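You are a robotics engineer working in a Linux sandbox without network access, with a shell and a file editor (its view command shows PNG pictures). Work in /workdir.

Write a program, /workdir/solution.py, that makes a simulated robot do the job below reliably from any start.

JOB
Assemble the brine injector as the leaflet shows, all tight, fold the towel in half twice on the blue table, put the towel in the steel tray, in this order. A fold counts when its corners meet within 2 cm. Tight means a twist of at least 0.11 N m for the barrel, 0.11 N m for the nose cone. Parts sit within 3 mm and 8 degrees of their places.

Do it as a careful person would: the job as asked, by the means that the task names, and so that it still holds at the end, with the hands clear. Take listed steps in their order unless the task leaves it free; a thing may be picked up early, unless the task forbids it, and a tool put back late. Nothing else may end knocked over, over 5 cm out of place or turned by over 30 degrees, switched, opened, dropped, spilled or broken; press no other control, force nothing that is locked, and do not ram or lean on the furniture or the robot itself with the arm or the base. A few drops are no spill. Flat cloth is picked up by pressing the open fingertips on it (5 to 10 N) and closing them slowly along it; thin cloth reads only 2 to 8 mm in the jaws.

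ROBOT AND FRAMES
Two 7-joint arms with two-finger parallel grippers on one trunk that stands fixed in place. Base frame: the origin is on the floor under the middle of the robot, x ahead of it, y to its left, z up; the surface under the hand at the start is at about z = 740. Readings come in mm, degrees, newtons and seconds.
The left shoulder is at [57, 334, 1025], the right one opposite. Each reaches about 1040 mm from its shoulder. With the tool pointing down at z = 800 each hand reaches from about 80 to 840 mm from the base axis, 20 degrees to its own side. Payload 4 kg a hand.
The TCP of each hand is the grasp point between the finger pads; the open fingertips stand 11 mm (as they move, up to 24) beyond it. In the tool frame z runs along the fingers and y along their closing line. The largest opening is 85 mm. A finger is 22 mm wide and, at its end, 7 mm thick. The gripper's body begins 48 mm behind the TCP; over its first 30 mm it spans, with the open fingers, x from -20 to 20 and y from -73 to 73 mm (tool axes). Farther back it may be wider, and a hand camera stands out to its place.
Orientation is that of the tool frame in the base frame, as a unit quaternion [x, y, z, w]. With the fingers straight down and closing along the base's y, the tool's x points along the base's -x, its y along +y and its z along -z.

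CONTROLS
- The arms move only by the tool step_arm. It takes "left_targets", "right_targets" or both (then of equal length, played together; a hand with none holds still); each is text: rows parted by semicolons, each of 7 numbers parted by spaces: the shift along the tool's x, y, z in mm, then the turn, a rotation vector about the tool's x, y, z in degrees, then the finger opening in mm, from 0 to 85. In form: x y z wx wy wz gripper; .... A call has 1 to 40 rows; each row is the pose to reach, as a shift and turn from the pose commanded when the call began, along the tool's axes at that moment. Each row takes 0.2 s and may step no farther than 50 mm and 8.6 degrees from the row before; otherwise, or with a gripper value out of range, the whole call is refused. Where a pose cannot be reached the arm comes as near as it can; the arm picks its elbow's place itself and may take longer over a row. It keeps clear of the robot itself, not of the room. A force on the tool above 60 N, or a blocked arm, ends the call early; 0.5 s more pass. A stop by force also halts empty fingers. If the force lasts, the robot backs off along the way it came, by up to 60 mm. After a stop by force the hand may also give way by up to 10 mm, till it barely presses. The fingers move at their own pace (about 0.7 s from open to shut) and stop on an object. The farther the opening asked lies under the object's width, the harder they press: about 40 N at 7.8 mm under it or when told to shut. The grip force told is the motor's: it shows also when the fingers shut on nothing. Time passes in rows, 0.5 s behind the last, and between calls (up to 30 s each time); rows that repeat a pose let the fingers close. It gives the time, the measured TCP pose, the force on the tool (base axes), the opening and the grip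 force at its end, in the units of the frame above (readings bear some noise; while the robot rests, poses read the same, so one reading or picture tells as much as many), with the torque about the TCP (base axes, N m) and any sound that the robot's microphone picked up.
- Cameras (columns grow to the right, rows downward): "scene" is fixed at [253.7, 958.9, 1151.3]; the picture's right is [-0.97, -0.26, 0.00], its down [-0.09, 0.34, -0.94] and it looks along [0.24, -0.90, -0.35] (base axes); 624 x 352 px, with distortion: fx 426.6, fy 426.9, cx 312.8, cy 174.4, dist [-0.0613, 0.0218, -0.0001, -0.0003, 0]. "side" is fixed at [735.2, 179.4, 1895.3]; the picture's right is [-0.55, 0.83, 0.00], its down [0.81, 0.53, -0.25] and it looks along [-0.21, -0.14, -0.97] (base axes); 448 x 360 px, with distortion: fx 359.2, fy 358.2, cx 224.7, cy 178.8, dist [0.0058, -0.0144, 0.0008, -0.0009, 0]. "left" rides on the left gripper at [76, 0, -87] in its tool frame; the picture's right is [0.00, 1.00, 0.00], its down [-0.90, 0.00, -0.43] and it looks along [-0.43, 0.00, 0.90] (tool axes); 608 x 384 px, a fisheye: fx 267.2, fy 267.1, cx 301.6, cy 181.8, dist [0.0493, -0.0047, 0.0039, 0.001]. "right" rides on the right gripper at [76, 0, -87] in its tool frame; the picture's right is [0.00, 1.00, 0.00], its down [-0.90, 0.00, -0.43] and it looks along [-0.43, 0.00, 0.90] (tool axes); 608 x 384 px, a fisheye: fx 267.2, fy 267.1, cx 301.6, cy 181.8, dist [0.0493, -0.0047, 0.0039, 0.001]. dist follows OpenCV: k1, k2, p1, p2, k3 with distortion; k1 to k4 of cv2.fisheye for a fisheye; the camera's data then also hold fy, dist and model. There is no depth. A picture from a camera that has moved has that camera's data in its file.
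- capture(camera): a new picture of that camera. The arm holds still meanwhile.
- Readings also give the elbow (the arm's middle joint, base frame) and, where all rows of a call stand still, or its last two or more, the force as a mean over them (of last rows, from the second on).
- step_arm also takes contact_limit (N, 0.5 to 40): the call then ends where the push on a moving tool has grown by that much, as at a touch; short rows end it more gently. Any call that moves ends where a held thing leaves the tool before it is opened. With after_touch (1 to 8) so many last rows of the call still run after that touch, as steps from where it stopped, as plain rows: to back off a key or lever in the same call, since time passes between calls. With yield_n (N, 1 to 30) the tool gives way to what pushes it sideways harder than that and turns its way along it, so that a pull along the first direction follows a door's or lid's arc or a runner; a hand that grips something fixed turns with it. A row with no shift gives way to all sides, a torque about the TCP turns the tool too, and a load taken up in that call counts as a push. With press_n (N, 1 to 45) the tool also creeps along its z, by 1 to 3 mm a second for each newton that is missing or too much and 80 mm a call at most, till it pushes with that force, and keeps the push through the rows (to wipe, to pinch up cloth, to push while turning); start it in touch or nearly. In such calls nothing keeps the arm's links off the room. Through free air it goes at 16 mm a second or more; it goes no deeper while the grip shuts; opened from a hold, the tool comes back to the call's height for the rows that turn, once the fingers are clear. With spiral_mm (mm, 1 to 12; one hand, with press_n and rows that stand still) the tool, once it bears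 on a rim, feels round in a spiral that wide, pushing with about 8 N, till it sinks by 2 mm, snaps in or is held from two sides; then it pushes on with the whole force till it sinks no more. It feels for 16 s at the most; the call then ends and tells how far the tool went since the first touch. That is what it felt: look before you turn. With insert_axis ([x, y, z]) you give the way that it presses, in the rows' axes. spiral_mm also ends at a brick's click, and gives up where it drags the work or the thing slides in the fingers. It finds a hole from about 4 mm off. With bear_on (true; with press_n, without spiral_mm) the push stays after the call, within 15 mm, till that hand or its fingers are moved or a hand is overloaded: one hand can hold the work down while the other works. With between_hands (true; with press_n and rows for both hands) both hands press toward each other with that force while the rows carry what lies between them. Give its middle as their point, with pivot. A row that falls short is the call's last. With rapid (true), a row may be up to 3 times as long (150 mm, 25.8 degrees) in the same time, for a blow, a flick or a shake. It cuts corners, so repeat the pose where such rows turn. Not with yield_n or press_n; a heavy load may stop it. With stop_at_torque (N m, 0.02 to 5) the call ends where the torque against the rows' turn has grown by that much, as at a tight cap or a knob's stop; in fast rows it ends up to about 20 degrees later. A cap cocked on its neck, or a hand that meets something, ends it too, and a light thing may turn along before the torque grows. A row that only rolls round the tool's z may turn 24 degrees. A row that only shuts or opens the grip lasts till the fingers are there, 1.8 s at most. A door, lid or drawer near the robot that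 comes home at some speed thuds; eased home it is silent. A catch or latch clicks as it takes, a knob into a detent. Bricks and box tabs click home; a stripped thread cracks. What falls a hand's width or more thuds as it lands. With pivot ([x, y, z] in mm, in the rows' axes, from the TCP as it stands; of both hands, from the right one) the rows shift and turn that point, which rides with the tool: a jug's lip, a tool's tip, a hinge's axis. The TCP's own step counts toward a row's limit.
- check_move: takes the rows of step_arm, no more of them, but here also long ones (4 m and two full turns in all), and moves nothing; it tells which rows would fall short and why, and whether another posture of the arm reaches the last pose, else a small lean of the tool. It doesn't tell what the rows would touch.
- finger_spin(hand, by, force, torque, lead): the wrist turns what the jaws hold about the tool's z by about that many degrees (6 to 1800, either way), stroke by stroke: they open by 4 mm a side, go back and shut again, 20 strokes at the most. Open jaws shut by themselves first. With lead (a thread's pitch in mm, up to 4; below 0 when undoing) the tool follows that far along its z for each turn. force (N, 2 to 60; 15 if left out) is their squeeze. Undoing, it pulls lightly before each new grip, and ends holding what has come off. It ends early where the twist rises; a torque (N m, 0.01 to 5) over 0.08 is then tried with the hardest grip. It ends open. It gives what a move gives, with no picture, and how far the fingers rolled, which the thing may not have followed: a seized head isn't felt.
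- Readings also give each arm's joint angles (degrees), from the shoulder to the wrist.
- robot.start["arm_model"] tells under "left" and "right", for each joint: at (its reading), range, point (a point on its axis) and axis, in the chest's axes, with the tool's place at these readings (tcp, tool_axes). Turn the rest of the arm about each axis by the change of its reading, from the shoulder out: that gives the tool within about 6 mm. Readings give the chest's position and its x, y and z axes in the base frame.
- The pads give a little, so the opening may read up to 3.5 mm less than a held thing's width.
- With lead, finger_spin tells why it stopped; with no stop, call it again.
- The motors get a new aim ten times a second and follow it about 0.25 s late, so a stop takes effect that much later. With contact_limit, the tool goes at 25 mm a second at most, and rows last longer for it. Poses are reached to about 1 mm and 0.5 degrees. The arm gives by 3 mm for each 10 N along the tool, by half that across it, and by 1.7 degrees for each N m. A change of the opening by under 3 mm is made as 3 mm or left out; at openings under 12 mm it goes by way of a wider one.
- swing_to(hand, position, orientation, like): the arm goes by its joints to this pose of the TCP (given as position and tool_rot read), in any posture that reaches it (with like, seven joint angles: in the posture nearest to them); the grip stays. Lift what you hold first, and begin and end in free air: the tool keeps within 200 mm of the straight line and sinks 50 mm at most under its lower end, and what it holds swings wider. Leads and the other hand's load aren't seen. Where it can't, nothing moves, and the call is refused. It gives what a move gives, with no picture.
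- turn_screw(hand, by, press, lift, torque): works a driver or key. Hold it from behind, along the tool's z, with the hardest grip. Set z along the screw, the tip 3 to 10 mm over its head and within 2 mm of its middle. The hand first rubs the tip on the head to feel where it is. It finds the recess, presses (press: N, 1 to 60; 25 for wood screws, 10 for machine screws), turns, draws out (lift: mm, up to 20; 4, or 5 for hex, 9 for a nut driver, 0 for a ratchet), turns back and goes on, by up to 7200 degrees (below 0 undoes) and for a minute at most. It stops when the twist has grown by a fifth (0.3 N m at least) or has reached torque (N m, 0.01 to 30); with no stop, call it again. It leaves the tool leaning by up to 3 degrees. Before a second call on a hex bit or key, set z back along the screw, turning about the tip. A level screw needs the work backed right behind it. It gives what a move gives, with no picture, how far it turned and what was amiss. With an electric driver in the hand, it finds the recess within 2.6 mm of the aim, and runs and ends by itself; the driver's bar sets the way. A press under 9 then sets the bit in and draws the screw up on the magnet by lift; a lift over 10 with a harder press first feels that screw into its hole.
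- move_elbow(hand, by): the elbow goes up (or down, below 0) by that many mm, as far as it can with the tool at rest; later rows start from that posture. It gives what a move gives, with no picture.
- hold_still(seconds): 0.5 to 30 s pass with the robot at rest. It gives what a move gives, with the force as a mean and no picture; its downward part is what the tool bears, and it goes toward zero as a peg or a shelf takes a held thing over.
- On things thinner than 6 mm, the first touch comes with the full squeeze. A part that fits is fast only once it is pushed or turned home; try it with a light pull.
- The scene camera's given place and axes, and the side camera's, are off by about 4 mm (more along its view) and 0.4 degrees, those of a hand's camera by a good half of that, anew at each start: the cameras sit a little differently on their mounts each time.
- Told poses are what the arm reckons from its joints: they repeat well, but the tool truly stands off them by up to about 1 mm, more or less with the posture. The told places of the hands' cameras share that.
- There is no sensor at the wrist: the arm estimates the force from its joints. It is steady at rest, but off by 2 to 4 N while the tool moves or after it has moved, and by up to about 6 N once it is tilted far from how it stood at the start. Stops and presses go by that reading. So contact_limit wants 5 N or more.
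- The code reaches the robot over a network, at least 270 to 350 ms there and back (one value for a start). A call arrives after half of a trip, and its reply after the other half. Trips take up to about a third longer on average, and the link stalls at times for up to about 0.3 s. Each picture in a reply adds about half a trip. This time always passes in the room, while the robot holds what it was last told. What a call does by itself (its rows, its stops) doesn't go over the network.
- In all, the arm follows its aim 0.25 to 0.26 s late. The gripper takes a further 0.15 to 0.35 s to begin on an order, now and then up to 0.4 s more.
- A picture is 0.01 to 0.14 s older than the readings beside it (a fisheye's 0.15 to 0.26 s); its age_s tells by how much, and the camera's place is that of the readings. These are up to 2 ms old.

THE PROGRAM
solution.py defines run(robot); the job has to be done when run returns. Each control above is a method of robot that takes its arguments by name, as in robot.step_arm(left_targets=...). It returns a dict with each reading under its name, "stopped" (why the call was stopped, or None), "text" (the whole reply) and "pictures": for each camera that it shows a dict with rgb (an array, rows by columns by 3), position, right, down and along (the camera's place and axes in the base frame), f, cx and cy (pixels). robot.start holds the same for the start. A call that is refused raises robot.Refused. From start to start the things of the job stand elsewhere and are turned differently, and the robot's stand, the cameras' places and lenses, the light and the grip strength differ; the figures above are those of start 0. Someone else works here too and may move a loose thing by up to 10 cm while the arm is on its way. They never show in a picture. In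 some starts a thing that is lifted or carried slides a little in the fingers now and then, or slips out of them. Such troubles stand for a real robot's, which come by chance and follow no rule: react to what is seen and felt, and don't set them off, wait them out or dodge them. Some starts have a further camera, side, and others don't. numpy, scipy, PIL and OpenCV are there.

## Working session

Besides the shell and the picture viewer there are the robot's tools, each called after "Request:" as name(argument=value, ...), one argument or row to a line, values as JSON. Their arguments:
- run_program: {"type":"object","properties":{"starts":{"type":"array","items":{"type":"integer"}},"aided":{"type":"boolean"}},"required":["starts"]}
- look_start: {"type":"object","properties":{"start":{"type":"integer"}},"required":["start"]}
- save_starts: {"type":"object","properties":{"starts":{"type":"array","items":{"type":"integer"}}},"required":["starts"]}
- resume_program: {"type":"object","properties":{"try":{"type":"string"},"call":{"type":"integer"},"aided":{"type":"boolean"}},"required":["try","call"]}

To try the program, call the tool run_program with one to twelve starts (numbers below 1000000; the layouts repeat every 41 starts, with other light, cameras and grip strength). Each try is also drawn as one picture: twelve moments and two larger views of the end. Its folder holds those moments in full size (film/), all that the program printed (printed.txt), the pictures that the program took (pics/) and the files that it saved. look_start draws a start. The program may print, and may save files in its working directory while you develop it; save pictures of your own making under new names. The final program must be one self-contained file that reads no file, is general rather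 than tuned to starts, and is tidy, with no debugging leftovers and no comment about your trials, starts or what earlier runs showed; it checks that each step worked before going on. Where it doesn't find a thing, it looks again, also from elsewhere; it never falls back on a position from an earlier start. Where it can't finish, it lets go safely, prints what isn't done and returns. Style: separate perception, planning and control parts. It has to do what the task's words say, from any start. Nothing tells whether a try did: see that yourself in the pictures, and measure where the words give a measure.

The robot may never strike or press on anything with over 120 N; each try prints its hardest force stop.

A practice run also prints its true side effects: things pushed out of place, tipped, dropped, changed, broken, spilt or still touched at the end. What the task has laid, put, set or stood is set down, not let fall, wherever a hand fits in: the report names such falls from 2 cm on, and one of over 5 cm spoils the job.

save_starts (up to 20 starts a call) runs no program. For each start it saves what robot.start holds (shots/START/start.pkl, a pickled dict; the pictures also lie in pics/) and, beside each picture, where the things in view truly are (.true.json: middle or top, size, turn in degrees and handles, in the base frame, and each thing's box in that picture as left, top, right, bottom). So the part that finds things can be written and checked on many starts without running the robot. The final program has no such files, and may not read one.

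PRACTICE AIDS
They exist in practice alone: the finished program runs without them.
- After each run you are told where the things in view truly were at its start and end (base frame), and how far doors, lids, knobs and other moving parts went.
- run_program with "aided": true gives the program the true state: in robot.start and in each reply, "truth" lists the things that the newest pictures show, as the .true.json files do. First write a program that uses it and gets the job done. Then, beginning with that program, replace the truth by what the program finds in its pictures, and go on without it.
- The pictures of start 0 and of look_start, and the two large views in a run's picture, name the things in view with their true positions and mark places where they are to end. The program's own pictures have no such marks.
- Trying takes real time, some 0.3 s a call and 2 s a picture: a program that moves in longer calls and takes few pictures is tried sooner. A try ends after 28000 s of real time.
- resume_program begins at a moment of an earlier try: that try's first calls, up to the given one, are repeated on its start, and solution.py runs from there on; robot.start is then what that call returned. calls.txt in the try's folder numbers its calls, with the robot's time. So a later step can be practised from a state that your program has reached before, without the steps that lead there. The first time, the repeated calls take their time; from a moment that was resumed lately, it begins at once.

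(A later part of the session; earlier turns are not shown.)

```bash
cd /workdir; cat tmp/hg.py; python tmp/hg.py 2>&1 | tail -40; cat tmp/f2.py; python tmp/f2.py 019 28 0 16 6 2>&1 | tail -30
```

```text
import sys,re,ast,glob,numpy as np
for d in sorted(glob.glob('runs/01[678]_start*')):
    L=open(d+'/log.txt').read().split('\n'); plan=None; prev=None; hang=None; draws=[]
    for l in L:
        if l.startswith('PLAN'): plan=l; before=prev; hang=None; draws=[]
        if l.startswith('DRAW'): draws.append(l.split(' ',3)[3])
        if l.startswith('HANG'):
            m=re.search(r'own (\[\[.*?\]\])',l); hang=m and np.array(ast.literal_eval(m[1]),float)
        if l.startswith('LOOK'):
            m=re.match(r'LOOK t=(\d+) folds (\d) area (\S+) rect (.*?) weaves.* own (\[\[.*?\]\]) open \S+ top (\S+)',l); c=np.array(ast.literal_eval(m[5]),float); prev=c
            if m[2]!='2' or plan is None or 'fold [175' not in plan: continue
            way=float(re.search(r'way (\S+)',plan)[1]); front=float(re.search(r'front (\S+)',plan)[1]); lean=re.search(r'lean (\S+)',plan)[1]
            nips=np.array(ast.literal_eval(plan.split('nips ')[1]))
            def fr(a,P,o): a=np.radians(a); return np.c_[(P[:,:2]-o)@[np.cos(a),np.sin(a)],(P[:,:2]-o)@[-np.sin(a),np.cos(a)],P[:,2]]
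            b=fr(front,before,nips.mean(0)); a=fr(way,c,c[:,:2].mean(0))
            ah=b[:,0]>0; st=re.findall(r"\('(\w)\w+'.*?\], (\d+)\)",plan)
            openhand=st[0 if b[0,1]<0 else 1]
            h='' if hang is None else 'hangz ahead %s behind %s diff %.0f'%(hang[ah,2],hang[~ah,2],hang[~ah,2].mean()-hang[ah,2].mean())
            print(d[5:].replace('_start',':'),'lean',lean,'way',way,'before %.1f'%(b[ah,0].mean()+b[~ah,0].mean()),'after %.1f'%(a[~ah,0].mean()-a[ah,0].mean()),h,'open hand',openhand,draws[-1],'top',m[6])
            plan=None
017:12 lean 30 way 90.0 before 2.0 after -17.0 hangz ahead [41. 36.] behind [30. 43.] diff -2 open hand ('r', '14') [7.2, 4.8] top 35.0
017:18 lean 30 way 90.0 before 10.5 after 16.0 hangz ahead [10. 25.] behind [51. 43.] diff 30 open hand ('r', '0') [4.4, 4.1] top 25.0
017:2 lean 0 way 90.0 before 10.5 after -43.5 hangz ahead [ 3. 26.] behind [39.  1.] diff 6 open hand ('l', '14') [10.0, 10.4] top 31.0
017:22 lean 30 way -90.0 before 5.5 after 14.5 hangz ahead [ 8. 30.] behind [42. 40.] diff 22 open hand ('r', '0') [6.3, 10.0] top 29.0
017:32 lean 30 way 90.0 before -2.0 after -17.0 hangz ahead [28. 27.] behind [14. 33.] diff -4 open hand ('r', '0') [4.0, 4.0] top 18.0
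017:38 lean 0 way -90.0 before 9.0 after 0.5 hangz ahead [28. 23.] behind [38. 44.] diff 16 open hand ('r', '0') [7.6, 4.4] top 25.0
017:40 lean 30 way 90.0 before 8.6 after -1.0 hangz ahead [11. 27.] behind [35. 30.] diff 14 open hand ('r', '0') [4.0, 4.3] top 23.0
017:48 lean 30 way 90.0 before 4.5 after -7.0 hangz ahead [26. 27.] behind [24. 32.] diff 2 open hand ('l', '0') [4.8, 3.6] top 22.0
017:63 lean 30 way -90.0 before 13.5 after 18.0 hangz ahead [12. 26.] behind [48. 46.] diff 28 open hand ('r', '0') [4.6, 5.3] top 25.0
017:7 lean 30 way 90.0 before 6.5 after 14.0 hangz ahead [12. 26.] behind [49. 39.] diff 25 open hand ('l', '0') [4.4, 5.5] top 28.0
017:79 lean 0 way -90.0 before 5.0 after -0.5 hangz ahead [32. 23.] behind [26. 39.] diff 5 open hand ('r', '0') [3.6, 6.0] top 30.0
018:12 lean 30 way 90.0 before 5.0 after -1.0 hangz ahead [30. 34.] behind [43. 46.] diff 12 open hand ('l', '14') [4.5, 4.0] top 36.0
018:40 lean 30 way 90.0 before 1.5 after -2.0 hangz ahead [27. 24.] behind [30. 33.] diff 6 open hand ('r', '0') [6.0, 5.2] top 31.0
018:53 lean 30 way 90.0 before 3.4 after -2.0 hangz ahead [29. 28.] behind [30. 42.] diff 8 open hand ('r', '0') [4.8, 3.5] top 27.0
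import sys,re,ast,numpy as np
np.set_printoptions(precision=0,suppress=True,linewidth=200)
R=sys.argv[1]
for s in sys.argv[2:]:
    L=open(f'runs/{R}_start{s}/log.txt').read().split('\n'); plan=None; prev=None
    for l in L:
        if l.startswith('PLAN'): plan=l; before=prev
        if l.startswith('LOOK'):
            m=re.match(r'LOOK t=(\d+) folds (\d) area (\S+) rect (.*?) weaves.* own (\[\[.*?\]\])',l); c=np.array(ast.literal_eval(m[5]),float); prev=c
            if m[2]=='0': continue
            way=float(re.search(r'way (\S+)',plan)[1]); front=float(re.search(r'front (\S+)',plan)[1]); lean=re.search(r'lean (\S+)',plan)[1]
            nips=np.array(ast.literal_eval(plan.split('nips ')[1]))
            def fr(a,P,o): a=np.radians(a); return np.c_[(P[:,:2]-o)@[np.cos(a),np.sin(a)],(P[:,:2]-o)@[-np.sin(a),np.cos(a)],P[:,2]]
            b=fr(front,before,nips.mean(0)); a=fr(way,c,c[:,:2].mean(0))
            kind='stow' if 'CARRY' in plan else 'fold'+m[2]
            if kind=='fold1' and len(sys.argv)>5: continue
            print(s,m[1],kind,'lean',lean,'way',way,'rect',m[4],'| before',' '.join('%4d,%4d,%2d '%tuple(x) for x in b),'| after',' '.join('%3d,%3d,%2d '%tuple(x) for x in a))
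28 1230 fold2 lean 30 way 90.0 rect 170 185 51 | before -144, -85, 4  -142, -87, 1   151, -91, 1   150, -90, 3  | after  10,  0, 8   12,  2, 5  -29,  6, 1    6, -9, 1 
0 1212 fold2 lean 30 way 90.0 rect 162 185 31 | before  154, -83, 1   151, -85, 1  -146, -84, 2  -140, -85, 1  | after -14, 10, 6    1,  1, 2    6, -7, 5    5, -5, 1 
16 1196 fold2 lean 30 way -90.0 rect 178 196 77 | before  156,  85, 3   152,  87, 3  -144,  85, 2  -142,  80, 1  | after   7,-24, 2   15, 43, 1   20, 40, 3  -43,-60, 1 
6 1277 fold2 lean 30 way 90.0 rect 161 185 26 | before -143, -80,14  -144, -76, 2   150, -89, 1   135, -76,13  | after   6, -3,16    2, -2, 8  -20, -1, 6   12,  7, 1 
```

```bash
cd /workdir; cat tools/lv.sh; tools/lv.sh 19 35 "===== needle guard" | cut -c1-230 | head -120
```

```text
#!/bin/bash
# lv.sh run start [from-regex] [to-regex]: compact log
f=$(printf 'runs/%03d_start%d/log.txt' $1 $2)
sed -n "/${3:-.}/,/${4:-ZZZZ}/p" /workdir/$f | sed -E "s/(left|right) joints allow a turn about the tool's z of: \[[^]]*\]//g; s/: the force on the tool changed by as much as was asked; the commanded pose now lies on the row's line, as far along as the tool got/ TOUCH/; s/step_arm //; s/\{'contact_limit': ([0-9.]+)\}/cl\1/; s/ +/ /g"
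===== needle guard seat t=801
STEP cpu 0.5 left needle guard seat (0, 70) hold [-18.4 0. 45.3] costs [1.8 0.1 0.9] open 27.0 27.0 pick z [-0.1 0.1 -1. ] place z [ 0.8 0.4 -0.3]
 #306 t=806.0 l [678.2 528.2 820.7] F[0.5 0.3 1. ] w24.8 rows 10 q41 heard: thud 
 #307 v067_left_needle-guard-look.pkl
 #308 check left hand would fall short: row 23, 24, 25, 26, 27 (row 23: joint 7 at its end (1 is at the shoulder); short by 0.0 mm and 47.0 degrees; another posture of the arm reaches the last pose)
 #309 swing_to t=817.4 l [688.8 521.1 865. ] F[ 1.8 1.4 -0.3] w24.8 q188 dq 5
 #310 swing_to t=818.7 l [688.6 521.5 814.9] F[-0.1 0.1 0.9] w24.8 q7 dq 3
 #311 v068_left_needle-guard-look.pkl
SEEN needle guard [672.4 536.7 750.4] [ 0.7 -0.7 0.2] scores 0.67 0.56 truth [672.0, 537.0, 747.0] t90 y139 z[740.0, 754.0]
 #312 t=820.8 l [691.2 519.9 816.6] F[-0.4 0.5 1.1] w24.8 rows 1 q2 
 #313 t=823.2 l [684.7 524.9 778.5] F[0.9 1.9 0.2] w24.8 cl8 rows 8 q4 
 #314 t=825.2 l [684. 526.1 771.7] F[-0.2 -0.1 0.9] w24.8 cl6.0 rows 6 q1 
 #315 t=826.6 l [683.7 526.2 771.3] F[ 0.3 -0.5 1.2] w13.6 rows 1 q1 
 #316 t=828.5 l [683.5 526.1 811.2] F[-0.2 -0.1 -0.1] w13.6 rows 5 q4 
TAKEN width 13.6
 #317 check left hand would fall short: row 27, 28, 29, 30, 31, 32, 33, 34, 35, 36, 37 (row 27: joint 7 at its end (1 is at the shoulder); short by 2.0 mm and 68.0 degrees; another posture of the arm reaches the last pose)
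 #319 t=831.2 r [667.7 79.9 960.4] F[ 0.1 0.2 -1.4] w85.2 rows 4 q37 
 #320 check left hand would fall short: row 27, 28, 29, 30, 31, 32, 33, 34, 35, 36, 37 (row 27: joint 7 at its end (1 is at the shoulder); short by 2.0 mm and 68.0 degrees; another posture of the arm reaches the last pose)
 #321 swing_to t=833.3 l [650.7 421. 920.9] F[2.3 1.4 0.6] w13.6 q13 dq 3
REFUSED swing_to {'hand': 'left', 'position': [613.5329554675233, 213.57941733533772, 1051.3380340152912], 'like': [17.57396674017295, 28.00517761598394, -29.18019590793807, 116.52004399708744, 100.34139988744369, 73.4055228939626
 #322 check left hand would fall short: row 23, 24, 25, 26, 27, 28, 29, 30, 31, 32, 33 (row 23: joint 7 at its end (1 is at the shoulder); short by 2.0 mm and 67.0 degrees; another posture of the arm reaches the last pose)
REFUSED swing_to {'hand': 'left', 'position': [613.5329554675233, 213.57941733533772, 1051.3380340152912], 'like': [17.57396674017295, 28.00517761598394, -29.18019590793807, 116.52004399708744, 100.34139988744369, 73.4055228939626
 #323 check left hand would fall short: row 27, 28, 29, 30, 31, 32, 33, 34, 35, 36, 37 (row 27: joint 7 at its end (1 is at the shoulder); short by 2.0 mm and 68.0 degrees; another posture of the arm reaches the last pose)
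 #324 swing_to t=836.4 l [ 602.1 321.7 1031. ] F[0.4 1. 0.2] w13.6 q10 dq 1
REFUSED swing_to {'hand': 'left', 'position': [613.5329554675233, 213.57941733533772, 1051.3380340152912], 'like': [17.57396674017295, 28.00517761598394, -29.18019590793807, 116.52004399708744, 100.34139988744369, 73.4055228939626
 #325 check left hand would fall short: row 16, 17, 18, 19, 20 (row 16: joint 6, 7 at its end (1 is at the shoulder); short by 4.0 mm and 43.0 degrees; another posture of the arm reaches the last pose)
 #326 swing_to t=839.9 l [ 332. 325.3 1210.5] F[0. 1. 0.2] w13.6 q40 dq 3
 #327 swing_to t=846.3 l [ 392.7 371.5 1172.3] F[0.2 0.4 0.3] w13.6 q108 dq 1
 #328 swing_to t=852.8 l [ 507.8 235.9 1231.4] F[1.5 3.9 2.7] w13.2 q106 dq 9
 #329 swing_to t=856.5 l [ 613.6 213.2 1051.2] F[-0.4 1.5 2.2] w13.2 q61 dq 2
 #330 t=858.5 l [ 613.3 213.4 1025.4] F[0.8 1.6 2.8] w13.2 cl8 rows 6 q4 
 bottom [630. 221.4 240.1] 
 #331 v069_left_needle-guard-align.pkl
 #332 v070_right_needle-guard-align.pkl
HELD needle guard [ 633.5 222.3 1006.4] [0.1 0.1 1. ] change [-1. -0.6 3.4] [ 0.2 8.3 -1. ] off [ -0.6 1.3 -10.8] known [0.0, 0.75, 0.01, 0.0] cpu 1.5 truth [634.0, 222.0, 1005.0] t171 y-150 z[978.0, 1032.0]
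MOUTH None
 #334 t=863.0 l [ 607.8 210.7 1048. ] F[0.4 3.5 2.9] w13.2 r [667.9 80. 960.3] F[-0.9 0.7 -0.4] w85.2 rows 3 q8 
 #335 t=865.0 l [ 608. 211.4 1022. ] F[-0.8 2.6 2.4] w13.2 cl8 rows 6 q4 
 bottom [630.3 221.6 239.8] 
 #336 v071_left_needle-guard-align.pkl
 #337 v072_right_needle-guard-align.pkl
HELD needle guard [ 630.4 221.2 1006.3] [0. 0. 1.] change [ 0. -0.3 -0.1] [ 0.1 0.2 -0.3] off [ -0.7 0.4 -10.4] known [0.0, 0.65, 0.01, 0.0] cpu 0.2 truth [631.0, 221.0, 1005.0] t179 y-150 z[979.0, 1032.0]
MOUTH [629.7 221.5 969.3]
 #338 t=867.9 l [ 607.4 211.8 1017.2] F[1.1 2.9 3.8] w13.2 cl6.25 rows 4 q0 
 bottom [629.7 221.7 235. ] 
 #339 t=869.3 l [ 607.4 211.8 1013.9] F[0.1 2.4 3.4] w13.2 cl6.25 rows 3 q0 
 bottom [629.7 221.7 231.7] 
 #340 t=871.7 l [ 607.1 211.7 1006.8] F[0.5 2.4 2.8] w13.2 cl6.0 rows 8 q1 
 bottom [629.5 221.7 224.7] 
 #341 t=873.9 l [607.7 211.4 980.2] F[0. 2.1 3.8] w13.2 cl7.5 rows 7 q3 
 bottom [630.1 221.4 198.1] 
 #342 t=879.3 l [607.6 211.5 953.3] F[1.3 3. 4.1] w13.2 cl6.1 rows 23 q4 
 bottom [630. 221.5 171.2] 
INSERT True [630. 221.5 171.2]
 #343 t=881.9 l [606.9 211.4 943.2] F[1.8 2.4 3.4] w13.2 cl30 rows 9 q1 
PRESSED clicks 0 [629.3 221.4 161.1]
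 #344 t=884.3 l [606.9 211.5 943.4] F[1.8 2.5 3.5] w26.8 rows 4 q0 
 #345 t=886.3 l [567.2 192.6 952.6] F[1.5 3.1 3.2] w26.8 rows 6 q6 
PRESS DOWN
 #347 t=891.6 l [ 630.5 221.5 1054.3] F[1.2 1.5 0.9] w0.0 rows 20 q83 
 #348 t=894.4 l [ 629.7 221.7 1008.4] F[1.6 2.3 2.3] w0.0 cl8 rows 10 q8 
 #349 t=897.6 l [629.4 222.1 990.2] F[1.1 0.7 0.1] w0.0 cl6.0 rows 12 q2 
 #350 t=900.2 l [629.2 221.7 980.7] F[0.6 1.2 1.4] w0.0 cl30 rows 9 q1 
PRESSED clicks 0 None
 #351 t=903.2 l [ 629.5 221.1 1054. ] F[0.7 0.9 0.6] w0.0 rows 11 q12 
 #352 t=904.6 l [ 629.5 221.2 1053.7] F[0.7 0.9 0.6] w0.0 rows 2 q0 
 #353 v073_left_needle-guard-done.pkl
 #354 v074_right_needle-guard-done.pkl
SEATED needle guard [629.7 221.5 181.2] rise -0.1 sup 0.01 truth [600.0, 256.0, 758.0] t90 y-11 z[749.0, 768.0]
 #356 t=909.1 l [602.1 269.7 993.4] F[1.3 0.9 1.5] w24.8 rows 9 q52 
 #357 v075_left_needle-guard-done.pkl
 #358 v076_right_needle-guard-done.pkl
SEATED needle guard [629.7 221.5 181.2] rise -0.1 sup 0.01 truth [600.0, 256.0, 758.0] t90 y-11 z[749.0, 768.0]
PRINT At the needle guard: the needle guard is not on its seat
HUNT needle guard [602.1 269.7 993.4] truth [600.0, 256.0, 758.0] t90 y-11 z[749.0, 768.0]
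 #360 t=913.4 l [551.5 270.3 931. ] F[0.6 0.3 1.3] w85.2 rows 10 q79 
 #361 v077_left_needle-guard-hunt.pkl
SEARCH needle guard [600.6 257.7 757.8] 0.91 cpu 0.7 truth [600.0, 256.0, 758.0] t90 y-11 z[749.0, 768.0]
STEP cpu 1.0 left needle guard seat (0, 45) hold [-13.9 0. 65.4] costs [2.7 3.6 0.6] open 27.0 27.0 pick z [-0.1 -0.7 -0.7] place z [ 0.7 -0.1 -0.7]
 #363 t=921.1 l [611.1 325.4 777.8] F[-0.3 0.9 -3.5] w85.6 rows 20 q130 
 #364 v078_left_needle-guard-hunt.pkl
 #366 t=923.9 l [616.2 327.3 805. ] F[ 0.2 -0.6 -0.8] w26.4 rows 5 q9 
 #367 v079_left_needle-guard-hunt.pkl
SEEN needle guard [601.4 255.9 759. ] [0.2 1. 0. ] scores 0.53 0.14 truth [594.0, 252.0, 758.0] t90 y0 z[749.0, 768.0]
HUNT needle guard [600.6 257.7 757.8] truth [594.0, 252.0, 758.0] t90 y0 z[749.0, 768.0]
 #369 t=931.0 l [549. 257.8 931. ] F[1.2 1.9 1.2] w85.2 rows 19 q126 
 #370 v080_left_needle-guard-hunt.pkl
SEARCH needle guard [594.4 254.1 757. ] 0.55 cpu 0.5 truth [594.0, 252.0, 758.0] t90 y0 z[749.0, 768.0]
STEP cpu 3.0 left needle guard aside (0, 45) hold [-13.9 0. 65.4] costs [2.7 2.7 2.5] open 27.0 27.0 pick z [ 0. -0.7 -0.7] place z [ 0. 0.7 -0.7]
 #372 t=940.5 l [609.9 345.8 812.3] F[ 0.4 1.8 -1. ] w85.2 rows 20 q131 
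 #373 v081_left_needle-guard-hunt.pkl
 #375 t=944.0 l [595.1 324.2 806.7] F[3.7 1.1 2.5] w28.0 rows 6 q27 
 #376 v082_left_needle-guard-hunt.pkl
SEEN needle guard [594.9 253.1 757.7] [-0. 1. 0.] scores 0.62 0.69 truth [594.0, 252.0, 758.0] t90 y1 z[749.0, 768.0]
 #377 t=946.4 l [595. 324. 806.5] F[3. 3.6 4. ] w28.0 rows 1 q0 
 #378 t=947.8 l [594.8 324.5 806.6] F[2.2 1.5 5.2] w27.6 cl8 rows 8 q0 stopped in row 3 (left hand) TOUCH 
 #379 t=948.9 l [594.4 324.2 806.6] F[2.2 2.6 4. ] w27.6 rows 1 q0 
 #380 t=950.9 l [594.3 354.5 838.1] F[ 1.7 1. -0.6] w27.6 rows 6 q6 
PRINT At the needle guard: the hand got no hold of the needle guard
STEP cpu 3.8 left needle guard seat (0, 45) hold [-14.9 0. 66.4] costs [4.6 4. 0.6] open 27.0 27.0 pick z [ 0. -0.7 -0.7] place z [ 0.7 -0.1 -0.7]
 #382 t=957.0 l [607.6 317.5 789.1] F[ 1.4 -0.2 13.9] w33.6 rows 4 q19 
 #384 t=959.6 l [607.8 317.8 790.4] F[ 2.4 -3.8 25.8] w35.6 rows 5 q0 
 #386 t=961.5 l [607.8 321.8 856.7] F[1.1 0.4 0.9] w25.2 rows 8 q5 stopped in row 3 (left hand): the held thing left the tool; the commanded pose is now the measured one 
PRINT At the needle guard: an arm was stopped on its way: stopped in row 3 (left hand): the held thing left the tool; the commanded pose is now the measured one
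 #387 t=967.0 l [614.2 360.2 938.9] F[ 0.1 1.4 -1.4] w27.6 cl10 rows 23 q11 
 #388 t=972.4 r [ 680. 36.6 1024.6] F[-1. 0.7 -1.2] w85.2 cl10 rows 23 q6 
STEP cpu 3.9 left needle guard seat (0, 45) hold [-14.9 0. 66.4] costs [4.6 4. 0.6] open 27.0 27.0 pick z [ 0. -0.7 -0.7] place z [ 0.7 -0.1 -0.7]
 #390 t=978.5 l [610.7 344.4 813.1] F[1.5 0.3 1. ] w27.2 rows 4 q9 
 #391 v083_left_needle-guard-take.pkl
 #393 t=981.5 l [594.9 323.3 806.5] F[1.7 1.3 0.5] w27.6 rows 6 q27 
 #394 v084_left_needle-guard-take.pkl
SEEN needle guard [594.5 254.5 764.1] [0. 1. 0.2] scores 0.64 0.70 truth [593.0, 252.0, 758.0] t90 y0 z[749.0, 768.0]
STEP cpu 0.3 left needle guard seat (0, 12) hold [-4.7 0. 60.8] costs [0.5 6.9 0.6] open 20.0 27.0 pick z [-0. -0.9 -0.4] place z [ 0.2 0. -1. ]
 #396 t=985.8 l [596. 329.4 797. ] F[-1.4 2.1 6. ] w21.2 rows 7 q17 
 #397 v085_left_needle-guard-take.pkl
SEEN needle guard [593.5 253. 758.8] [-0. 1. 0.1] scores 0.51 0.50 truth [593.0, 252.0, 758.0] t90 y0 z[749.0, 768.0]
STEP cpu 1.4 left needle guard seat (0, 55) hold [-16.1 0. 62.8] costs [2.8 4.4 0.7] open 27.0 27.0 pick z [ 0. -0.5 -0.9] place z [ 0.7 0.4 -0.6]
 #399 t=991.8 l [591.8 310.4 811.7] F[ 1. 1.5 -0.1] w27.6 rows 10 q26 
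 #400 v086_left_needle-guard-take.pkl
SEEN needle guard [593.7 253.9 758.7] [-0. 1. 0.] scores 0.65 0.72 truth [593.0, 252.0, 758.0] t90 y0 z[749.0, 768.0]
```

```bash
cd /workdir; cat src/k_assembly.py
```

```text
# ---------------------------------------------------------------------------
# Control: the injector
# ---------------------------------------------------------------------------

class Assembly:
    """Builds the injector part by part. The left hand works; the right one lends its camera."""

    HOVER = 9.0  # over its mouth, where a held part is looked at
    TORQUE, LEAD = 0.2, 1.5

    def __init__(self, rig, scout):
        self.rig, self.scout, self.things = rig, scout, rig.things
        self.hand, self.helper = rig.arms
        self.loose = list(PARTS)

    def run(self):
        for part in PARTS:
            if level_under(self.things[part.name].middle, self.things) > TABLE_Z + 11:
                self.persist(part, "aside")
        for part in PARTS:
            self.persist(part, "seat")
            self.loose.remove(part)

    def persist(self, part, aim):
        """Move things till this part has been put on its seat, or aside."""
        for _ in range(14):
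            try:
                step = self.approach(part, aim == "seat")
                self.carry_out(step)
                if (step.part, step.kind) == (part, aim):
                    return
            except Trouble as trouble:
                if any(arm.load for arm in self.rig.arms):
                    raise
                print(f"At the {part.name}: {trouble}")
                if isinstance(trouble, Bump):
                    self.rig.let_go()
        raise Failure(f"the {part.name} could not be fitted")

    def reach(self, arm, stop, opening, ahead):
        """Go to a (pose, joints); the helper gives way where it has to, its camera still turned to the stand."""
        poses, costs = self.rig.aside(self.rig.other(arm), stop[0].p)
        if arm is self.hand:
            places = lattice((-60, -120), (-300, -380, -460), (210, 280), (-75, -90, -105, -120))
            poses = [Pose(self.things["stand"].pose.p + place[:3], down(place[3], -65)) for place in places] + poses
            costs = np.append(np.abs(places - places[1]).sum(1) / 150, costs + 5)
        self.rig.lead(arm, [stop], opening, (poses, costs), ahead, stay=True)

    def next_step(self, part, final):
        for missing in self.loose:
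            if missing.name not in self.things:
                self.scout.hunt(missing, self.hand.pose.p)
        for arm in self.rig.arms:
            step = plan_step(self.rig.planner, arm, part, self.loose, final and arm is self.hand)
            if step:
                return step
        part.caution = 0.0
        self.scout.reconsider(part, self.hand)
        raise Trouble(f"no hand can get at the {part.name}")

    def approach(self, part, final):
        """Plan the next step, and bring the hand in front of what it is to move, as just seen."""
        near_views = {}
        for attempt in range(6):
            step = self.next_step(part, final)
            threaded = threaded_by(step.part, step.pick.part, self.things["stand"]) > 5
            if step.part not in near_views and not threaded:
                near_views[step.part] = self.scout.close_look(step.arm, step.part, step.pick.back)
            self.reach(step.arm, step.pick.stops[1], step.pick.opening, step.pick.stops)
            if threaded:
                return step
            if not self.scout.confirm(step.part, [near_views[step.part], self.rig.look(step.arm)]):
                del near_views[step.part]
                continue
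            planned, step.pick.part = step.pick.part, matched(step.part, step.pick.part, self.things[step.part.name].pose)
            middles = [pose @ step.part.shape.middle for pose in (planned, step.pick.part)]
            if norm(middles[1] - middles[0]) < 3.5 + attempt / 2 and planned.gap(step.pick.part)[1] < 7 + 3 * attempt:
                return step
        raise Trouble(f"the {part.name} does not stay in its place")

    def carry_out(self, step):
        if step.kind == "push":
            return self.push_along(step)
        self.take(step)
        try:
            return self.fit(step.part, step.place) if step.kind == "seat" else self.set_down(step, step.place)
        except Trouble:
            if step.arm.load:
                rest = self.access_now(step.arm, step.pick.hold, rest_station(self.rig.planner, step.arm, step.part))
                self.set_down(step, rest or step.pick)
            raise

    def push_along(self, step):
        rig, arm, shift = self.rig, step.arm, step.place.part.p - step.pick.part.p
        if rig.creep(arm, step.pick.tool) and norm(arm.pose.p - step.pick.tool.p) > 3:
            rig.line(arm, step.pick.back, step=10)
            raise Trouble(f"the fingers did not get behind the {step.part.name}")
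        rig.feel(arm, arm.pose.shifted(shift + 4 * unit(shift)), 2.5, 12)
        self.things[step.part.name] = step.part.at(step.place.part)
        clear = arm.pose.shifted(-3 * unit(shift))
        rig.line(arm, clear, clear.shifted(step.place.lift * Z), step=10)

    def take(self, step):
        rig, arm, pick = self.rig, step.arm, step.pick
        if norm(arm.pose.p - pick.back.p) > 2:
            rig.line(arm, pick.back, rest=0)
        if not rig.creep(arm, pick.tool) or norm(arm.pose.p - pick.tool.p) < 3:
            rig.set_opening(arm, 0)
            if -4 < arm.width - pick.hold.width < 3:
                del self.things[step.part.name]
                step.part.caution = 0.0
                arm.load = step.part.at(pick.hold.tool.inverse())
                rig.line(arm, arm.pose.shifted(pick.lift * Z), step=8, rest=0)
                return
        self.release(arm, pick)
        step.part.caution = (step.part.caution + 1.5) % 6
        raise Trouble(f"the hand got no hold of the {step.part.name}")

    def release(self, arm, access):
        arm.load = None
        self.rig.set_opening(arm, access.opening, 4)
        self.rig.line(arm, arm.pose @ Pose(-access.hold.backoff * Z), step=10)

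    def set_down(self, step, place):
        self.reach(step.arm, place.stops[2], 0, place.stops)
        self.rig.creep(step.arm, place.tool.shifted(-5 * Z), 12)
        self.things[step.part.name] = step.part.at(place.part)
        self.release(step.arm, place)

    @staticmethod
    def access_now(arm, hold, station):
        """The access to a station with the hold that the hand truly has, or None."""
        accesses, _ = plan_transfer([dataclasses.replace(hold, tool=arm.load.pose.inverse())], [station])
        return accesses and accesses[0]

    def watch_places(self, part, place, variety):
        """Poses from which the helper sees a part enter, as square to the working hand's view as can be."""
        held = place.part.shifted((part.depth + self.HOVER) * Z)
        tool = held @ place.hold.tool
        places = lattice((235, 275, 320), range(-165, -14, 15), (-85, -72, -60, -45))
        poses = [viewpoint(held.p, distance, down(*angles), 15) for distance, *angles in places]
        points = held.p + np.concatenate([5 * Lathe.CIRCLE[::12] + level * Z for level in (-18, -9, 0, 5)])
        screens = [Body(hand_shape(place.hold.width), tool), self.things["stand"], self.things["leaflet"]]
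        own = unit((tool @ CAMERA.p - held.p) * [1, 1, 0])
        costs = [8 * unseen(points, pose, screens) + 5 * (unit((pose.p - held.p) * [1, 1, 0]) @ own) ** 2 for pose in poses]
        return poses, costs + places @ vec(1 / 50, 0, 1 / 30) + variety * self.rig.chance.random(len(poses))

    def stand_views(self, part, pose):
        return StandViews([self.rig.look(arm) for arm in self.rig.arms], self.things, part, pose)

    def fit(self, part, place):
        """Put the held part on its seat and make it fast."""
        rig, hand, clicks = self.rig, self.hand, self.rig.clicks
        for attempt in range(2 if part.sheer or part.bore else 4):
            rig.lead(hand, place.stops[2:], 0, self.watch_places(part, place, attempt), place.stops)
            seat = seat_pose(part, self.things["stand"])
            with contextlib.suppress(Slip):
                mouth = self.line_up(part, place)
                if mouth is None:
                    place = self.access_now(hand, place.hold, seat_station(rig.planner, hand, part))
                    if place is None:
                        raise Trouble(f"the {part.name} has slid too far in the fingers")
                    continue
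                seat = mouth.shifted((part.seat - part.entry) * Z)
                if not self.insert(part, mouth):
                    continue
                if part.joint == "push":
                    self.press(clicks)
            break
        else:
            if part.bore and mouth:
                part.ends_known, hand.load = True, part.at(upended(part, hand.load.pose))
            raise Trouble(f"the {part.name} does not go on")
        slipped = hand.load is None
        self.release(hand, place)
        if part.joint == "loose" or (slipped and rig.clicks == clicks):
            self.check(part, seat)
        if part.joint == "screw":
            self.screw(part, seat)
        if part.joint == "push" and rig.clicks == clicks:
            self.press_down(part, seat, clicks)
        if part.joint != "loose":
            body, support = self.stand_views(part, seat).seated(seat)
            self.things[part.name] = part.at(body.pose if support > 0.3 else seat)

    def bring(self, pose, step, limit=6.0):
        """Move the held part to a pose; tells whether something was touched on the way."""
        return self.rig.feel(self.hand, pose @ self.hand.load.pose.inverse(), step, limit)

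    def held_pose(self):
        return self.hand.pose @ self.hand.load.pose

    def line_up(self, part, place):
        """Bring the held part close over what takes it. Returns the pose in which it enters, or None if it has slid."""
        hand, mouth = self.hand, place.part.shifted(part.depth * Z)
        for _ in range(3):
            if self.bring(mouth.shifted(self.HOVER * Z), 5, 8):
                self.rig.line(hand, hand.pose.shifted(self.HOVER * Z))
            seen = self.stand_views(part, self.held_pose())
            held = seen.held(self.held_pose(), hand.pose)
            hand.load, mouth = part.at(hand.pose.inverse() @ held.pose), Pose(seen.mouth(), mouth.R)
            if max(place.hold.tool.gap(hand.load.pose.inverse())) > 5:
                return None
            if norm((mouth.p - held.pose.p)[:2]) < 2.5 and mouth.gap(held.pose)[1] < 2.5:
                break
        return mouth

    def insert(self, part, mouth):
        """Lower the held part through its mouth on to its seat; tells whether it got there. If not, it is lifted out."""
        home = mouth.p[2] - part.depth + (9 if part.slide else 4.5)
        legs = [(5.5, 1.5), (2.5, 1.5), (-5, 1), (17 - part.depth, 4), (-part.depth - 10 * (not part.slide), 1.2)]
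        while legs and mouth:
            goal, step = mouth.shifted(legs[0][0] * Z), legs[0][1]
            if goal.p[2] > self.held_pose().p[2] - 1 or not self.bring(goal, step, 5.5 + step / 2):
                del legs[0]
            elif self.held_pose().p[2] < home:
                break
            else:
                rim, mouth = mouth, self.feel_for_way(part, mouth)
        if self.held_pose().p[2] < home:
            return True
        self.rig.line(self.hand, self.hand.pose.shifted(((mouth or rim).p[2] + self.HOVER - self.held_pose().p[2]) * Z), step=5)
        return False

    def feel_for_way(self, part, mouth):
        """Get the held part past where it has caught. Returns the mouth as it was felt, or None."""
        rig, hand, caught = self.rig, self.hand, self.held_pose().p[2]
        if not part.probes:
            rig.play({hand: [(hand.aim, 0)] * 2}, press_n=8, spiral_mm=3.5, insert_axis=(-hand.pose.R[2]).tolist())
            return Pose(vec(*self.held_pose().p[:2], mouth.p[2]), mouth.R) if self.held_pose().p[2] < caught - 2 else None
        for probe in part.probes:
            tried = mouth.shifted(self.things["stand"].pose.R @ vec(*probe, 0))
            tool = tried.shifted((caught - mouth.p[2]) * Z) @ hand.load.pose.inverse()
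            rig.line(hand, hand.aim.shifted(2.5 * Z), tool.shifted(2.5 * Z), step=3, rest=0)
            rig.feel(hand, tool.shifted(-7 * Z), 1.2)
            if self.held_pose().p[2] < caught - 3.5:
                return tried
        return None

    def press(self, clicks):
        """Press down ever harder till a click is heard, or the hand sinks without one."""
        start = self.hand.pose.p[2]
        for stroke in (10, 4, 4, 4, 3):
            if self.rig.clicks > clicks or self.hand.pose.p[2] < start - 6:
                return
            self.rig.line(self.hand, self.hand.aim.shifted(-stroke * Z), step=1.2, rest=0, contact_limit=30)

    def press_down(self, part, seat, clicks):
        """Press a part home with the fingertips on it."""
        self.things[part.name] = part.at(seat)
        access = plan_press(self.rig.planner, self.hand, part, seat)
        if access:
            self.reach(self.hand, access.stops[2], access.hold.width, access.stops)
            self.rig.creep(self.hand, access.tool.shifted(-8 * Z), 18)
            self.press(clicks)
            self.rig.line(self.hand, access.over, step=8)
            self.rig.line(self.hand, access.over)
        if self.rig.clicks == clicks:
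            self.check(part, seat)
            print(f"The {part.name} is on its seat, but it did not click")

    def screw(self, part, seat):
        """Take a part that sits on its thread from above, and turn it till it is tight."""
        rig, hand = self.rig, self.hand
        self.things[part.name] = part.at(seat.shifted(2 * Z))
        access, turned = plan_spin(rig.planner, hand, part, self.things[part.name].pose), 0.0
        if access is None:
            raise Failure(f"the hand can't get over the {part.name}")
        rolls = [(access.tool @ Pose(np.zeros(3), turn(Z, roll)), access.joints[0]) for roll in range(0, 360, 45)]
        rig.lead(hand, access.stops[1:2], access.opening, self.watch_places(part, access, 0), rolls, stay=True)
        rig.creep(hand, access.tool)
        for _ in range(7):
            rolled, stopped = self.spin(max(900 - turned, 90), self.TORQUE)
            turned += rolled
            if stopped and turned < 300:
                self.spin(-turned - 120, 0.5)
                turned = 0.0
            elif rolled < 20 if stopped else turned > 860:
                break
        rig.line(hand, hand.pose.shifted(access.hold.backoff * Z).turned(from_rotvec(access.lean)), step=10)
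        if not stopped or not turned:
            if part.either_way_up:
                part.ends_known, self.things[part.name] = True, part.at(upended(part, seat))
            raise Trouble(f"the thread of the {part.name} does not take")

    def spin(self, angle, torque):
        """Turn what lies between the fingers. Returns by how much, and whether the twist rose to this torque."""
        stopped = self.rig.call("finger_spin", hand=self.hand.name, by=angle, force=20, torque=torque, lead=math.copysign(self.LEAD, angle))
        self.hand.opening, self.hand.aim = min(self.hand.width, 85), self.hand.pose
        return float(re.search(r"fingers rolled: -?([\d.]+)", self.rig.reply["text"])[1]), "twist" in str(stopped)

    def check(self, part, seat):
        """See that a part lies on its seat; in doubt, look again from nearer by."""
        self.things[part.name] = part.at(seat)
        for closer in (False, True):
            views = [self.scout.close_look(self.hand, part, self.hand.pose) if closer else self.rig.look(self.hand)]
            body, support = StandViews(views + [self.rig.look(self.helper)], self.things, part, seat).seated(seat)
            if support > 0.33 and body.pose.p[2] < seat.p[2] + (3 if part.joint == "loose" else 5):
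                self.things[part.name] = part.at(body.pose)
                return
        self.things[part.name] = part.at(body.pose)
        if support <= 0.33:
            del self.things[part.name]
        raise Trouble(f"the {part.name} is not on its seat")
```

```bash
cd /workdir; cat tools/common.py | head -60; tools/lv.sh 19 35 "===== needle seat" "===== needle guard" | cut -c1-200 | tail -42; cat src/c_things.py | sed -n 1,114p
```

```text
import sys,glob,pickle,json,os,time
sys.path.insert(0,'/workdir/src'); sys.path.insert(0,'/workdir/tools')
for _f in sorted(glob.glob('/workdir/src/*.py')): exec(compile(open(_f).read(),_f,'exec'))
from mont import mont
from truth import truth,starts
np.set_printoptions(precision=2,suppress=True,linewidth=170)
I=Pose(np.zeros(3))
def tool(v,n): return Pose(v.state[n+'_position'],Rotation.from_quat(v.state[n+'_tool_rot']).as_matrix())
def loadv(f,mount=None):
    d=pickle.load(open(f,'rb')); cam=os.path.basename(f).split('_')[1]
    v=View(d['pic'],d.get('table',{}).get(cam)); v.state=d['state']; v.data=d; v.file=f; v.cam=cam; v.told=v.pose
    v.truth={{'steel tray':'tray'}.get(t['name'],t['name']):t for t in d.get('truth') or []}
    if mount is None and 'mounts' in d: mount=Pose(*d['mounts'][cam])
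    if mount is not None: v.pose=v.pose@mount
    v.hiding=[Body(hand_shape(v.state[n+'_gripper_width']),tool(v,n)) for n in('left','right')]
    return v
def files(run,s,tag='*',cam='*'): return sorted(glob.glob('/workdir/runs/%03d_start%d/v*_%s_%s.pkl'%(run,s,cam,tag.replace(' ','-'))))
def runstarts(run): return sorted(int(d.split('start')[1]) for d in glob.glob('/workdir/runs/%03d_start*'%run))
def start_views(s,run=None):
    st=pickle.load(open(f'/workdir/shots/{s}/start.pkl' if run is None else '/workdir/runs/%03d_start%d/start.pkl'%(run,s),'rb'))
    class Rb: start=st
    rig=Rig(Rb)
    return rig,[rig.view(a,st['pictures'][a.name]) for a in rig.arms]
def rectify(v,origin,ax,ay,w,h,s):
    gx,gy=np.meshgrid(np.arange(int(w*s))/s,np.arange(int(h*s))/s)
    P=origin+gx[...,None]*ax+gy[...,None]*ay
    uv=v.project(P).astype(np.float32)
    return cv2.remap(v.rgb,uv[...,0],uv[...,1],cv2.INTER_LANCZOS4)
def save(f,rgb): cv2.imwrite(f,np.ascontiguousarray(rgb[:,:,::-1]))
def grid(im,s,x0,y0,step=20):
    im=np.ascontiguousarray(im)
    for x in range(int(np.ceil(x0/step))*step,int(x0+im.shape[1]/s),step):
        cv2.line(im,(int((x-x0)*s),0),(int((x-x0)*s),im.shape[0]),(0,255,0),1); cv2.putText(im,str(x),(int((x-x0)*s)+2,10),0,0.4,(255,255,0))
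    for y in range(int(np.ceil(y0/step))*step,int(y0+im.shape[0]/s),step):
        cv2.line(im,(0,int((y-y0)*s)),(im.shape[1],int((y-y0)*s)),(0,255,0),1); cv2.putText(im,str(y),(2,int((y-y0)*s)-2),0,0.4,(255,255,0))
    return im
def gam(im,g=0.6): return (255*(im/255.)**g).astype(np.uint8)
def label(im,t,y=12):
    im=np.ascontiguousarray(im); cv2.putText(im,str(t),(2,y),0,0.45,(0,0,0),3); cv2.putText(im,str(t),(2,y),0,0.45,(0,255,255),1); return im
def crop(v,p,half,size,g=0.75):
    """BGR crop round a 3D point, half = mm"""
    c=v.project(p); h=half*v.focal[0]/norm(p-v.pose.p)
    gx,gy=np.meshgrid(*[np.linspace(-h,h,size)]*2)
    return np.ascontiguousarray(gam(cv2.remap(v.rgb,np.float32(gx+c[0]),np.float32(gy+c[1]),cv2.INTER_CUBIC),g)[:,:,::-1])
def draw(v,bodies,p,half,size,g=0.75):
    im=crop(v,p,half,size,g); c=v.project(p); h=half*v.focal[0]/norm(p-v.pose.p)
    for b in bodies:
        pts,_,_=outline(b.shape,b.pose,v.pose.p,(),half/25)
        for q in (v.project(pts)-c+h)*(size-1)/(2*h):
            x,y=q.round().astype(int)
            if 0<=x<size and 0<=y<size: im[y:y+2,x:x+2]=(0,255,0)
    return im
def overlay(s,scale=4,pad=14,size=None):
    pts=s.project(s.body.pose@s.local)
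    if len(pts)==0: return np.zeros((50,50,3),np.uint8)
    lo=np.maximum(pts.min(0)-pad,0).astype(int); hi=(pts.max(0)+pad).astype(int)
    crop=gam(s.view.rgb,0.75)[lo[1]:hi[1],lo[0]:hi[0],::-1]
    if size: scale=size/max(crop.shape[:2])
    im=cv2.resize(crop,None,fx=scale,fy=scale,interpolation=cv2.INTER_CUBIC)
    for p,e,t in zip(pts,s.edges,s.trust):
 #276 t=745.6 l [670.2 394.8 861.3] F[0. 1.2 1.1] w26.8 rows 10 q71 
 #277 v062_left_needle-look.pkl
SEEN needle [670.1 394. 781. ] [-0. -0. 1.] scores 0.54 0.46 truth [670.0, 393.0, 781.0] t0 y-98 z[750.0, 812.0]
 #278 t=750.4 l [669.5 394.2 788. ] F[-0.6 1.4 1.4] w26.8 cl8 rows 15 q8 
 #279 t=752.4 l [670.6 393.6 780. ] F[0.1 1.7 0.5] w26.8 cl6.0 rows 6 q1 
 #280 t=754.0 l [670.6 393.6 780.1] F[0.1 1.7 0.5] w14.0 rows 1 q0 
 #281 t=756.1 l [670.1 394. 820.4] F[ 0.6 0.5 -0.7] w14.0 rows 6 q4 
TAKEN width 14.0
 #283 t=759.3 l [629.4 221.3 982.5] F[0.2 0.8 0.6] w14.0 r [629.9 75.6 905.8] F[ 0. -0.8 -0.3] w85.2 rows 8 q42 
 #284 t=761.3 l [629.9 221.5 956. ] F[0.1 1.1 1.4] w14.0 cl8 rows 6 q4 
 bottom [630. 221.6 185.9] 
 #285 v063_left_needle-align.pkl
 #286 v064_right_needle-align.pkl
HELD needle [629.2 221.9 957.9] [-0. -0. 1.] change [-0.8 -0.4 -1. ] [-0. -0.2 -0. ] off [ 0.4 -0.4 -10.5] known [0.81, 0.65, 0.96, 0.78] cpu 0.2 truth [629.0, 222.0, 957.0] t0 y-92 z[926.0, 988.0]
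MOUTH [629.6 221.6 916.3]
 #287 t=764.2 l [630.1 221.3 950.9] F[ 2.1 -1. 0.8] w14.0 cl6.25 rows 4 q0 
 bottom [629.3 221.8 181.8] 
 #288 t=765.4 l [630.3 221.4 947.6] F[ 0.3 -0.3 1.4] w14.0 cl6.25 rows 2 q0 
 bottom [629.5 221.9 178.5] 
 #289 t=767.8 l [630.9 221.2 940.3] F[0.8 2. 0.4] w14.0 cl6.0 rows 8 q1 
 bottom [630.1 221.7 171.2] 
 #290 t=770.1 l [630.9 220.9 938.4] F[1.4 0.4 2.3] w14.0 cl6.1 rows 12 q0 stopped in row 7 (left hand) TOUCH 
 bottom [630.2 221.2 169.3] TOUCH
INSERT True [630.2 221.2 169.3]
 #291 t=772.7 l [632.4 221. 937.4] F[ 0. 0.8 13.6] w14.0 cl30 rows 9 q0 
 #292 t=774.4 l [632.4 220.8 933.9] F[ 0.6 0.9 13.9] w13.6 cl30 rows 4 q0 
 #293 t=776.0 l [632.5 220.5 930.4] F[ 0.3 1. 14.1] w13.6 cl30 rows 4 q0 
PRESSED clicks 0 [632. 220.8 161.3]
 #294 t=778.9 l [632.1 220.6 930.7] F[1. 1.6 0. ] w26.8 rows 4 q0 
 #295 t=781.7 l [ 629.7 221. 1002. ] F[0.4 2. 1.4] w26.8 rows 10 q11 
PRESS DOWN
 #297 t=786.0 l [ 630. 222. 1036.7] F[1.6 2. 0.8] w7.6 rows 16 q110 
 #298 t=790.1 l [630.1 221.7 961.1] F[1.3 0.9 1.7] w7.6 cl8 rows 16 q12 
 #299 t=793.8 l [630.2 221.3 947.9] F[0.3 0.8 5.9] w8.0 cl6.0 rows 12 q2 
 #300 t=796.5 l [631.1 221. 946.5] F[-1.3 2.8 18.4] w8.0 cl30 rows 9 q0 heard: snap 
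PRESSED clicks 1 None
 #301 t=799.9 l [ 629.1 221.8 1023.6] F[ 1. 1.5 -1.6] w8.0 rows 13 q13 
 #302 t=801.1 l [ 630.1 222. 1036.1] F[ 0.4 1. -2.5] w8.0 rows 2 q2 
 #303 v065_left_needle-pressdown.pkl
 #304 v066_right_needle-pressdown.pkl
SEATED needle [629.7 221.6 166.6] rise -0.8 sup 0.02 truth [630.0, 222.0, 1027.0] t0 y-78 z[996.0, 1058.0]
===== needle guard seat t=801


# ---------------------------------------------------------------------------
# The hand and the things of the job. Parts are given upright, as assembled, with z = 0 at their lower end.
# ---------------------------------------------------------------------------

TABLE_Z = 740.0
CAMERA = Pose(vec(76, 0, -87), turn(Y, -25.73) @ turn(Z, 90))


def fingertip(opening):
    """How far the fingertips stand beyond the TCP."""
    return math.sqrt(57.15 ** 2 - (opening / 2 - 5.4) ** 2) - 32.5


def hand_shape(opening):
    """The parts of a hand that can hide things from a camera."""
    half, tip = opening / 2, fingertip(opening)
    sides = [box for s in (-1, 1) for box in (
        Box((-11.5, s * half, tip - 38), (11.5, s * (half + 7.5), tip + 0.5)),
        Box((-9.5, s * half, tip - 38), (9.5, s * (half + 13), tip - 6)),
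        Box((-19, s * half, tip - 62), (19, s * (half + 34), tip - 35)))]
    return Shape(*sides, Box((-20, -45, -100), (20, 45, -47)), Lathe((45, -310), (40, -100)),
                 Box((62, -20, -118), (100, 20, -92)))


def on_table(x, y, yaw=0.0):
    return Pose(vec(x, y, TABLE_Z), turn(Z, yaw))


TABLE = Body(Shape(Box((-1500, -1500, -200), (1500, 1500, 0))), on_table(0, 0))
TABLE_TOP = Shape(Box((-350, -625, -1), (350, 625, 0)))
PLATE = Shape(Box((-70, -55, 0), (40, 55, 12)))
FORKS = Shape(*(Box((8.6 * i, 22 * j, 12), (16.1 * i, 42 * j, 82.5)) for i in (-1, 1) for j in (-1, 1)),
              *(Box((-8.6, 29 * j, 12), (8.6, 42 * j, 22)) for j in (-1, 1)), Lathe((3.2, 12), (3.2, 20), at=(-52, 0)))
STAND = Shape(*PLATE.pieces, *FORKS.pieces)
BOARD = Shape(Box((-155, -60, 0), (155, 60, 10)))
BOARD_PEGS = Shape(*(Lathe((2.8, 10), (2.8, top), at=at) for at, top in (((0, -33), 19), ((0, 33), 31), ((-60, 33), 23))),
                   *(Box((125 + 9 * s, -28, 10), (125 + 14 * s, 28, 18)) for s in (-1, 1)))
TRAY = Shape(Box((-127, -107, 0), (127, 107, 4)), *(Box((123 * s, -107, 0), (127 * s, 107, 25)) for s in (-1, 1)),
             *(Box((-127, 103 * s, 0), (127, 107 * s, 25)) for s in (-1, 1)))
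LEAFLET_LEAN = turn(Y, -63)
LEAFLET = Shape(Box((0, -212, -4), (298, 212, 2)))
LEAFLET_FOOT = Shape(Box((0, -212, 0), (200, 212, 3)))


@dataclasses.dataclass(frozen=True)
class Grip:
    """A stretch along a part's z that the pads may hold."""

    low: float
    high: float
    width: float
    azimuths: tuple = (0,)  # of the closing line, from the part's y
    wing: float = 0.0  # how far out along the part's y it lies
    cost: float = 0.0


@dataclasses.dataclass(eq=False)
class Part:
    name: str
    colour: str
    pieces: tuple
    grips: tuple
    seat: float  # height of its lower end over the table, once assembled
    entry: float  # the same, where it first meets what takes it
    bearer: str  # the thing that takes it
    joint: str = "loose"  # or "push", "screw"
    place: float = 0.0  # along the stand's x
    slide: float = 0.0  # the last of its way, where no hand fits in
    bore: float = 0.0  # radius of a blind hole in the lower end
    either_way_up: bool = False  # as far as can be seen
    ends_known: bool = False  # set once it has been felt which end is which
    caution: float = 0.0  # extra room for the fingers, once they have met something beside it
    probes: tuple = ()  # where to try it, along the stand's x and y, if it catches; others feel round in a spiral
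    wings: bool = False  # it has a side, along its y, that has to line up with the forks
    holder: tuple = ()  # where the drying board has a holder for it
    least_score: float = 0.42  # of a match that counts as seeing it
    sheer: bool = False  # one sees through it, so that a single view says little

    def __post_init__(self):
        self.shape = Shape(*self.pieces)
        self.depth = self.entry - self.seat - self.slide

    def at(self, pose, play=(0,) * 6, frame=None):
        return Body(self.shape, pose, play, frame, self.colour)


PLUNGER = Part("plunger", "black", (Box((-8, -28, 0), (8, 28, 16)), Lathe((4, 16), (4, 119), colour="steel")),
               (Grip(70, 119, 8, tuple(range(0, 360, 30))),), 12, 83, "stand", wings=True, holder=(125, 0), least_score=0.27,
               probes=tuple((0, side * shift) for shift in (0.9, 1.8, 2.7) for side in (-1, 1)))
COLLAR = Part("dose collar", "purple", (Lathe((10.5, 0), (10.5, 14)),),
              (Grip(0, 14, 21),), 28, 131, "plunger", slide=26, either_way_up=True)
SPRING = Part("return spring", "steel", (Lathe((6.3, 0), (6.3, 28)),),
              (Grip(0, 28, 13.5),), 42, 131, "plunger", slide=5, either_way_up=True, least_score=0.3, sheer=True,
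              probes=tuple(reach * heading(angle)[:2] for reach in (1.6, 3) for angle in (90, 270, 30, 210, 150, 330)))
CAP = Part("winged cap", "red", (Lathe((18, 0), (18, 7)), Lathe((13.3, 7), (13.3, 15)),
                                 Box((-7.5, 18, 0), (7.5, 40, 15)), Box((-7.5, -18, 0), (7.5, -40, 15))),
           (Grip(0, 7, 36, (60, 90, 120, 240, 270, 300)), *(Grip(0, 15, 15, (90, 270), wing, 4) for wing in (31, -31)),
            Grip(0, 15, 80, (0, 180), cost=12)), 70, 131, "plunger", wings=True)
PISTON = Part("piston", "yellow", (Lathe((13, 0), (13, 16.5), (10, 19)),),
              (Grip(0, 16.5, 26),), 119, 131, "plunger", "push", bore=4)
BARREL = Part("barrel", "steel", (Lathe((16.5, 0), (16.5, 80)),),
              (Grip(0, 80, 33),), 77, 138, "piston", "screw", either_way_up=True, least_score=0.18)
CONE = Part("nose cone", "green", (Lathe((20.5, 0), (20.5, 15.5), (4.5, 23)), Lathe((3.6, 23), (3.6, 32))),
            (Grip(0, 15.5, 41),), 145, 157, "barrel", "screw")
NEEDLE = Part("needle", "brass", (Lathe((7, 0), (7, 17.5), (3, 20)), Lathe((1.9, 20), (1.9, 62), colour="steel")),
              (Grip(0, 17.5, 14),), 168, 177, "nose cone", "push", holder=(60, -33))
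GUARD = Part("needle guard", "orange", (Lathe((7, 0), (7, 51.5), (6, 53)),),
             (Grip(0, 51.5, 14),), 183, 231, "needle", "push", bore=4)
NOZZLE = Part("wide nozzle", "black", (Lathe((7.5, 0), (7.5, 20)), Lathe((3.5, 20), (3.5, 40))),
              (Grip(0, 20, 15), Grip(23, 40, 7, cost=4)), 12, 20, "stand", "push", place=-52)
PARTS = (PLUNGER, COLLAR, SPRING, CAP, PISTON, BARREL, CONE, NEEDLE, GUARD, NOZZLE)
PART_NAMED = {part.name: part for part in PARTS}
```

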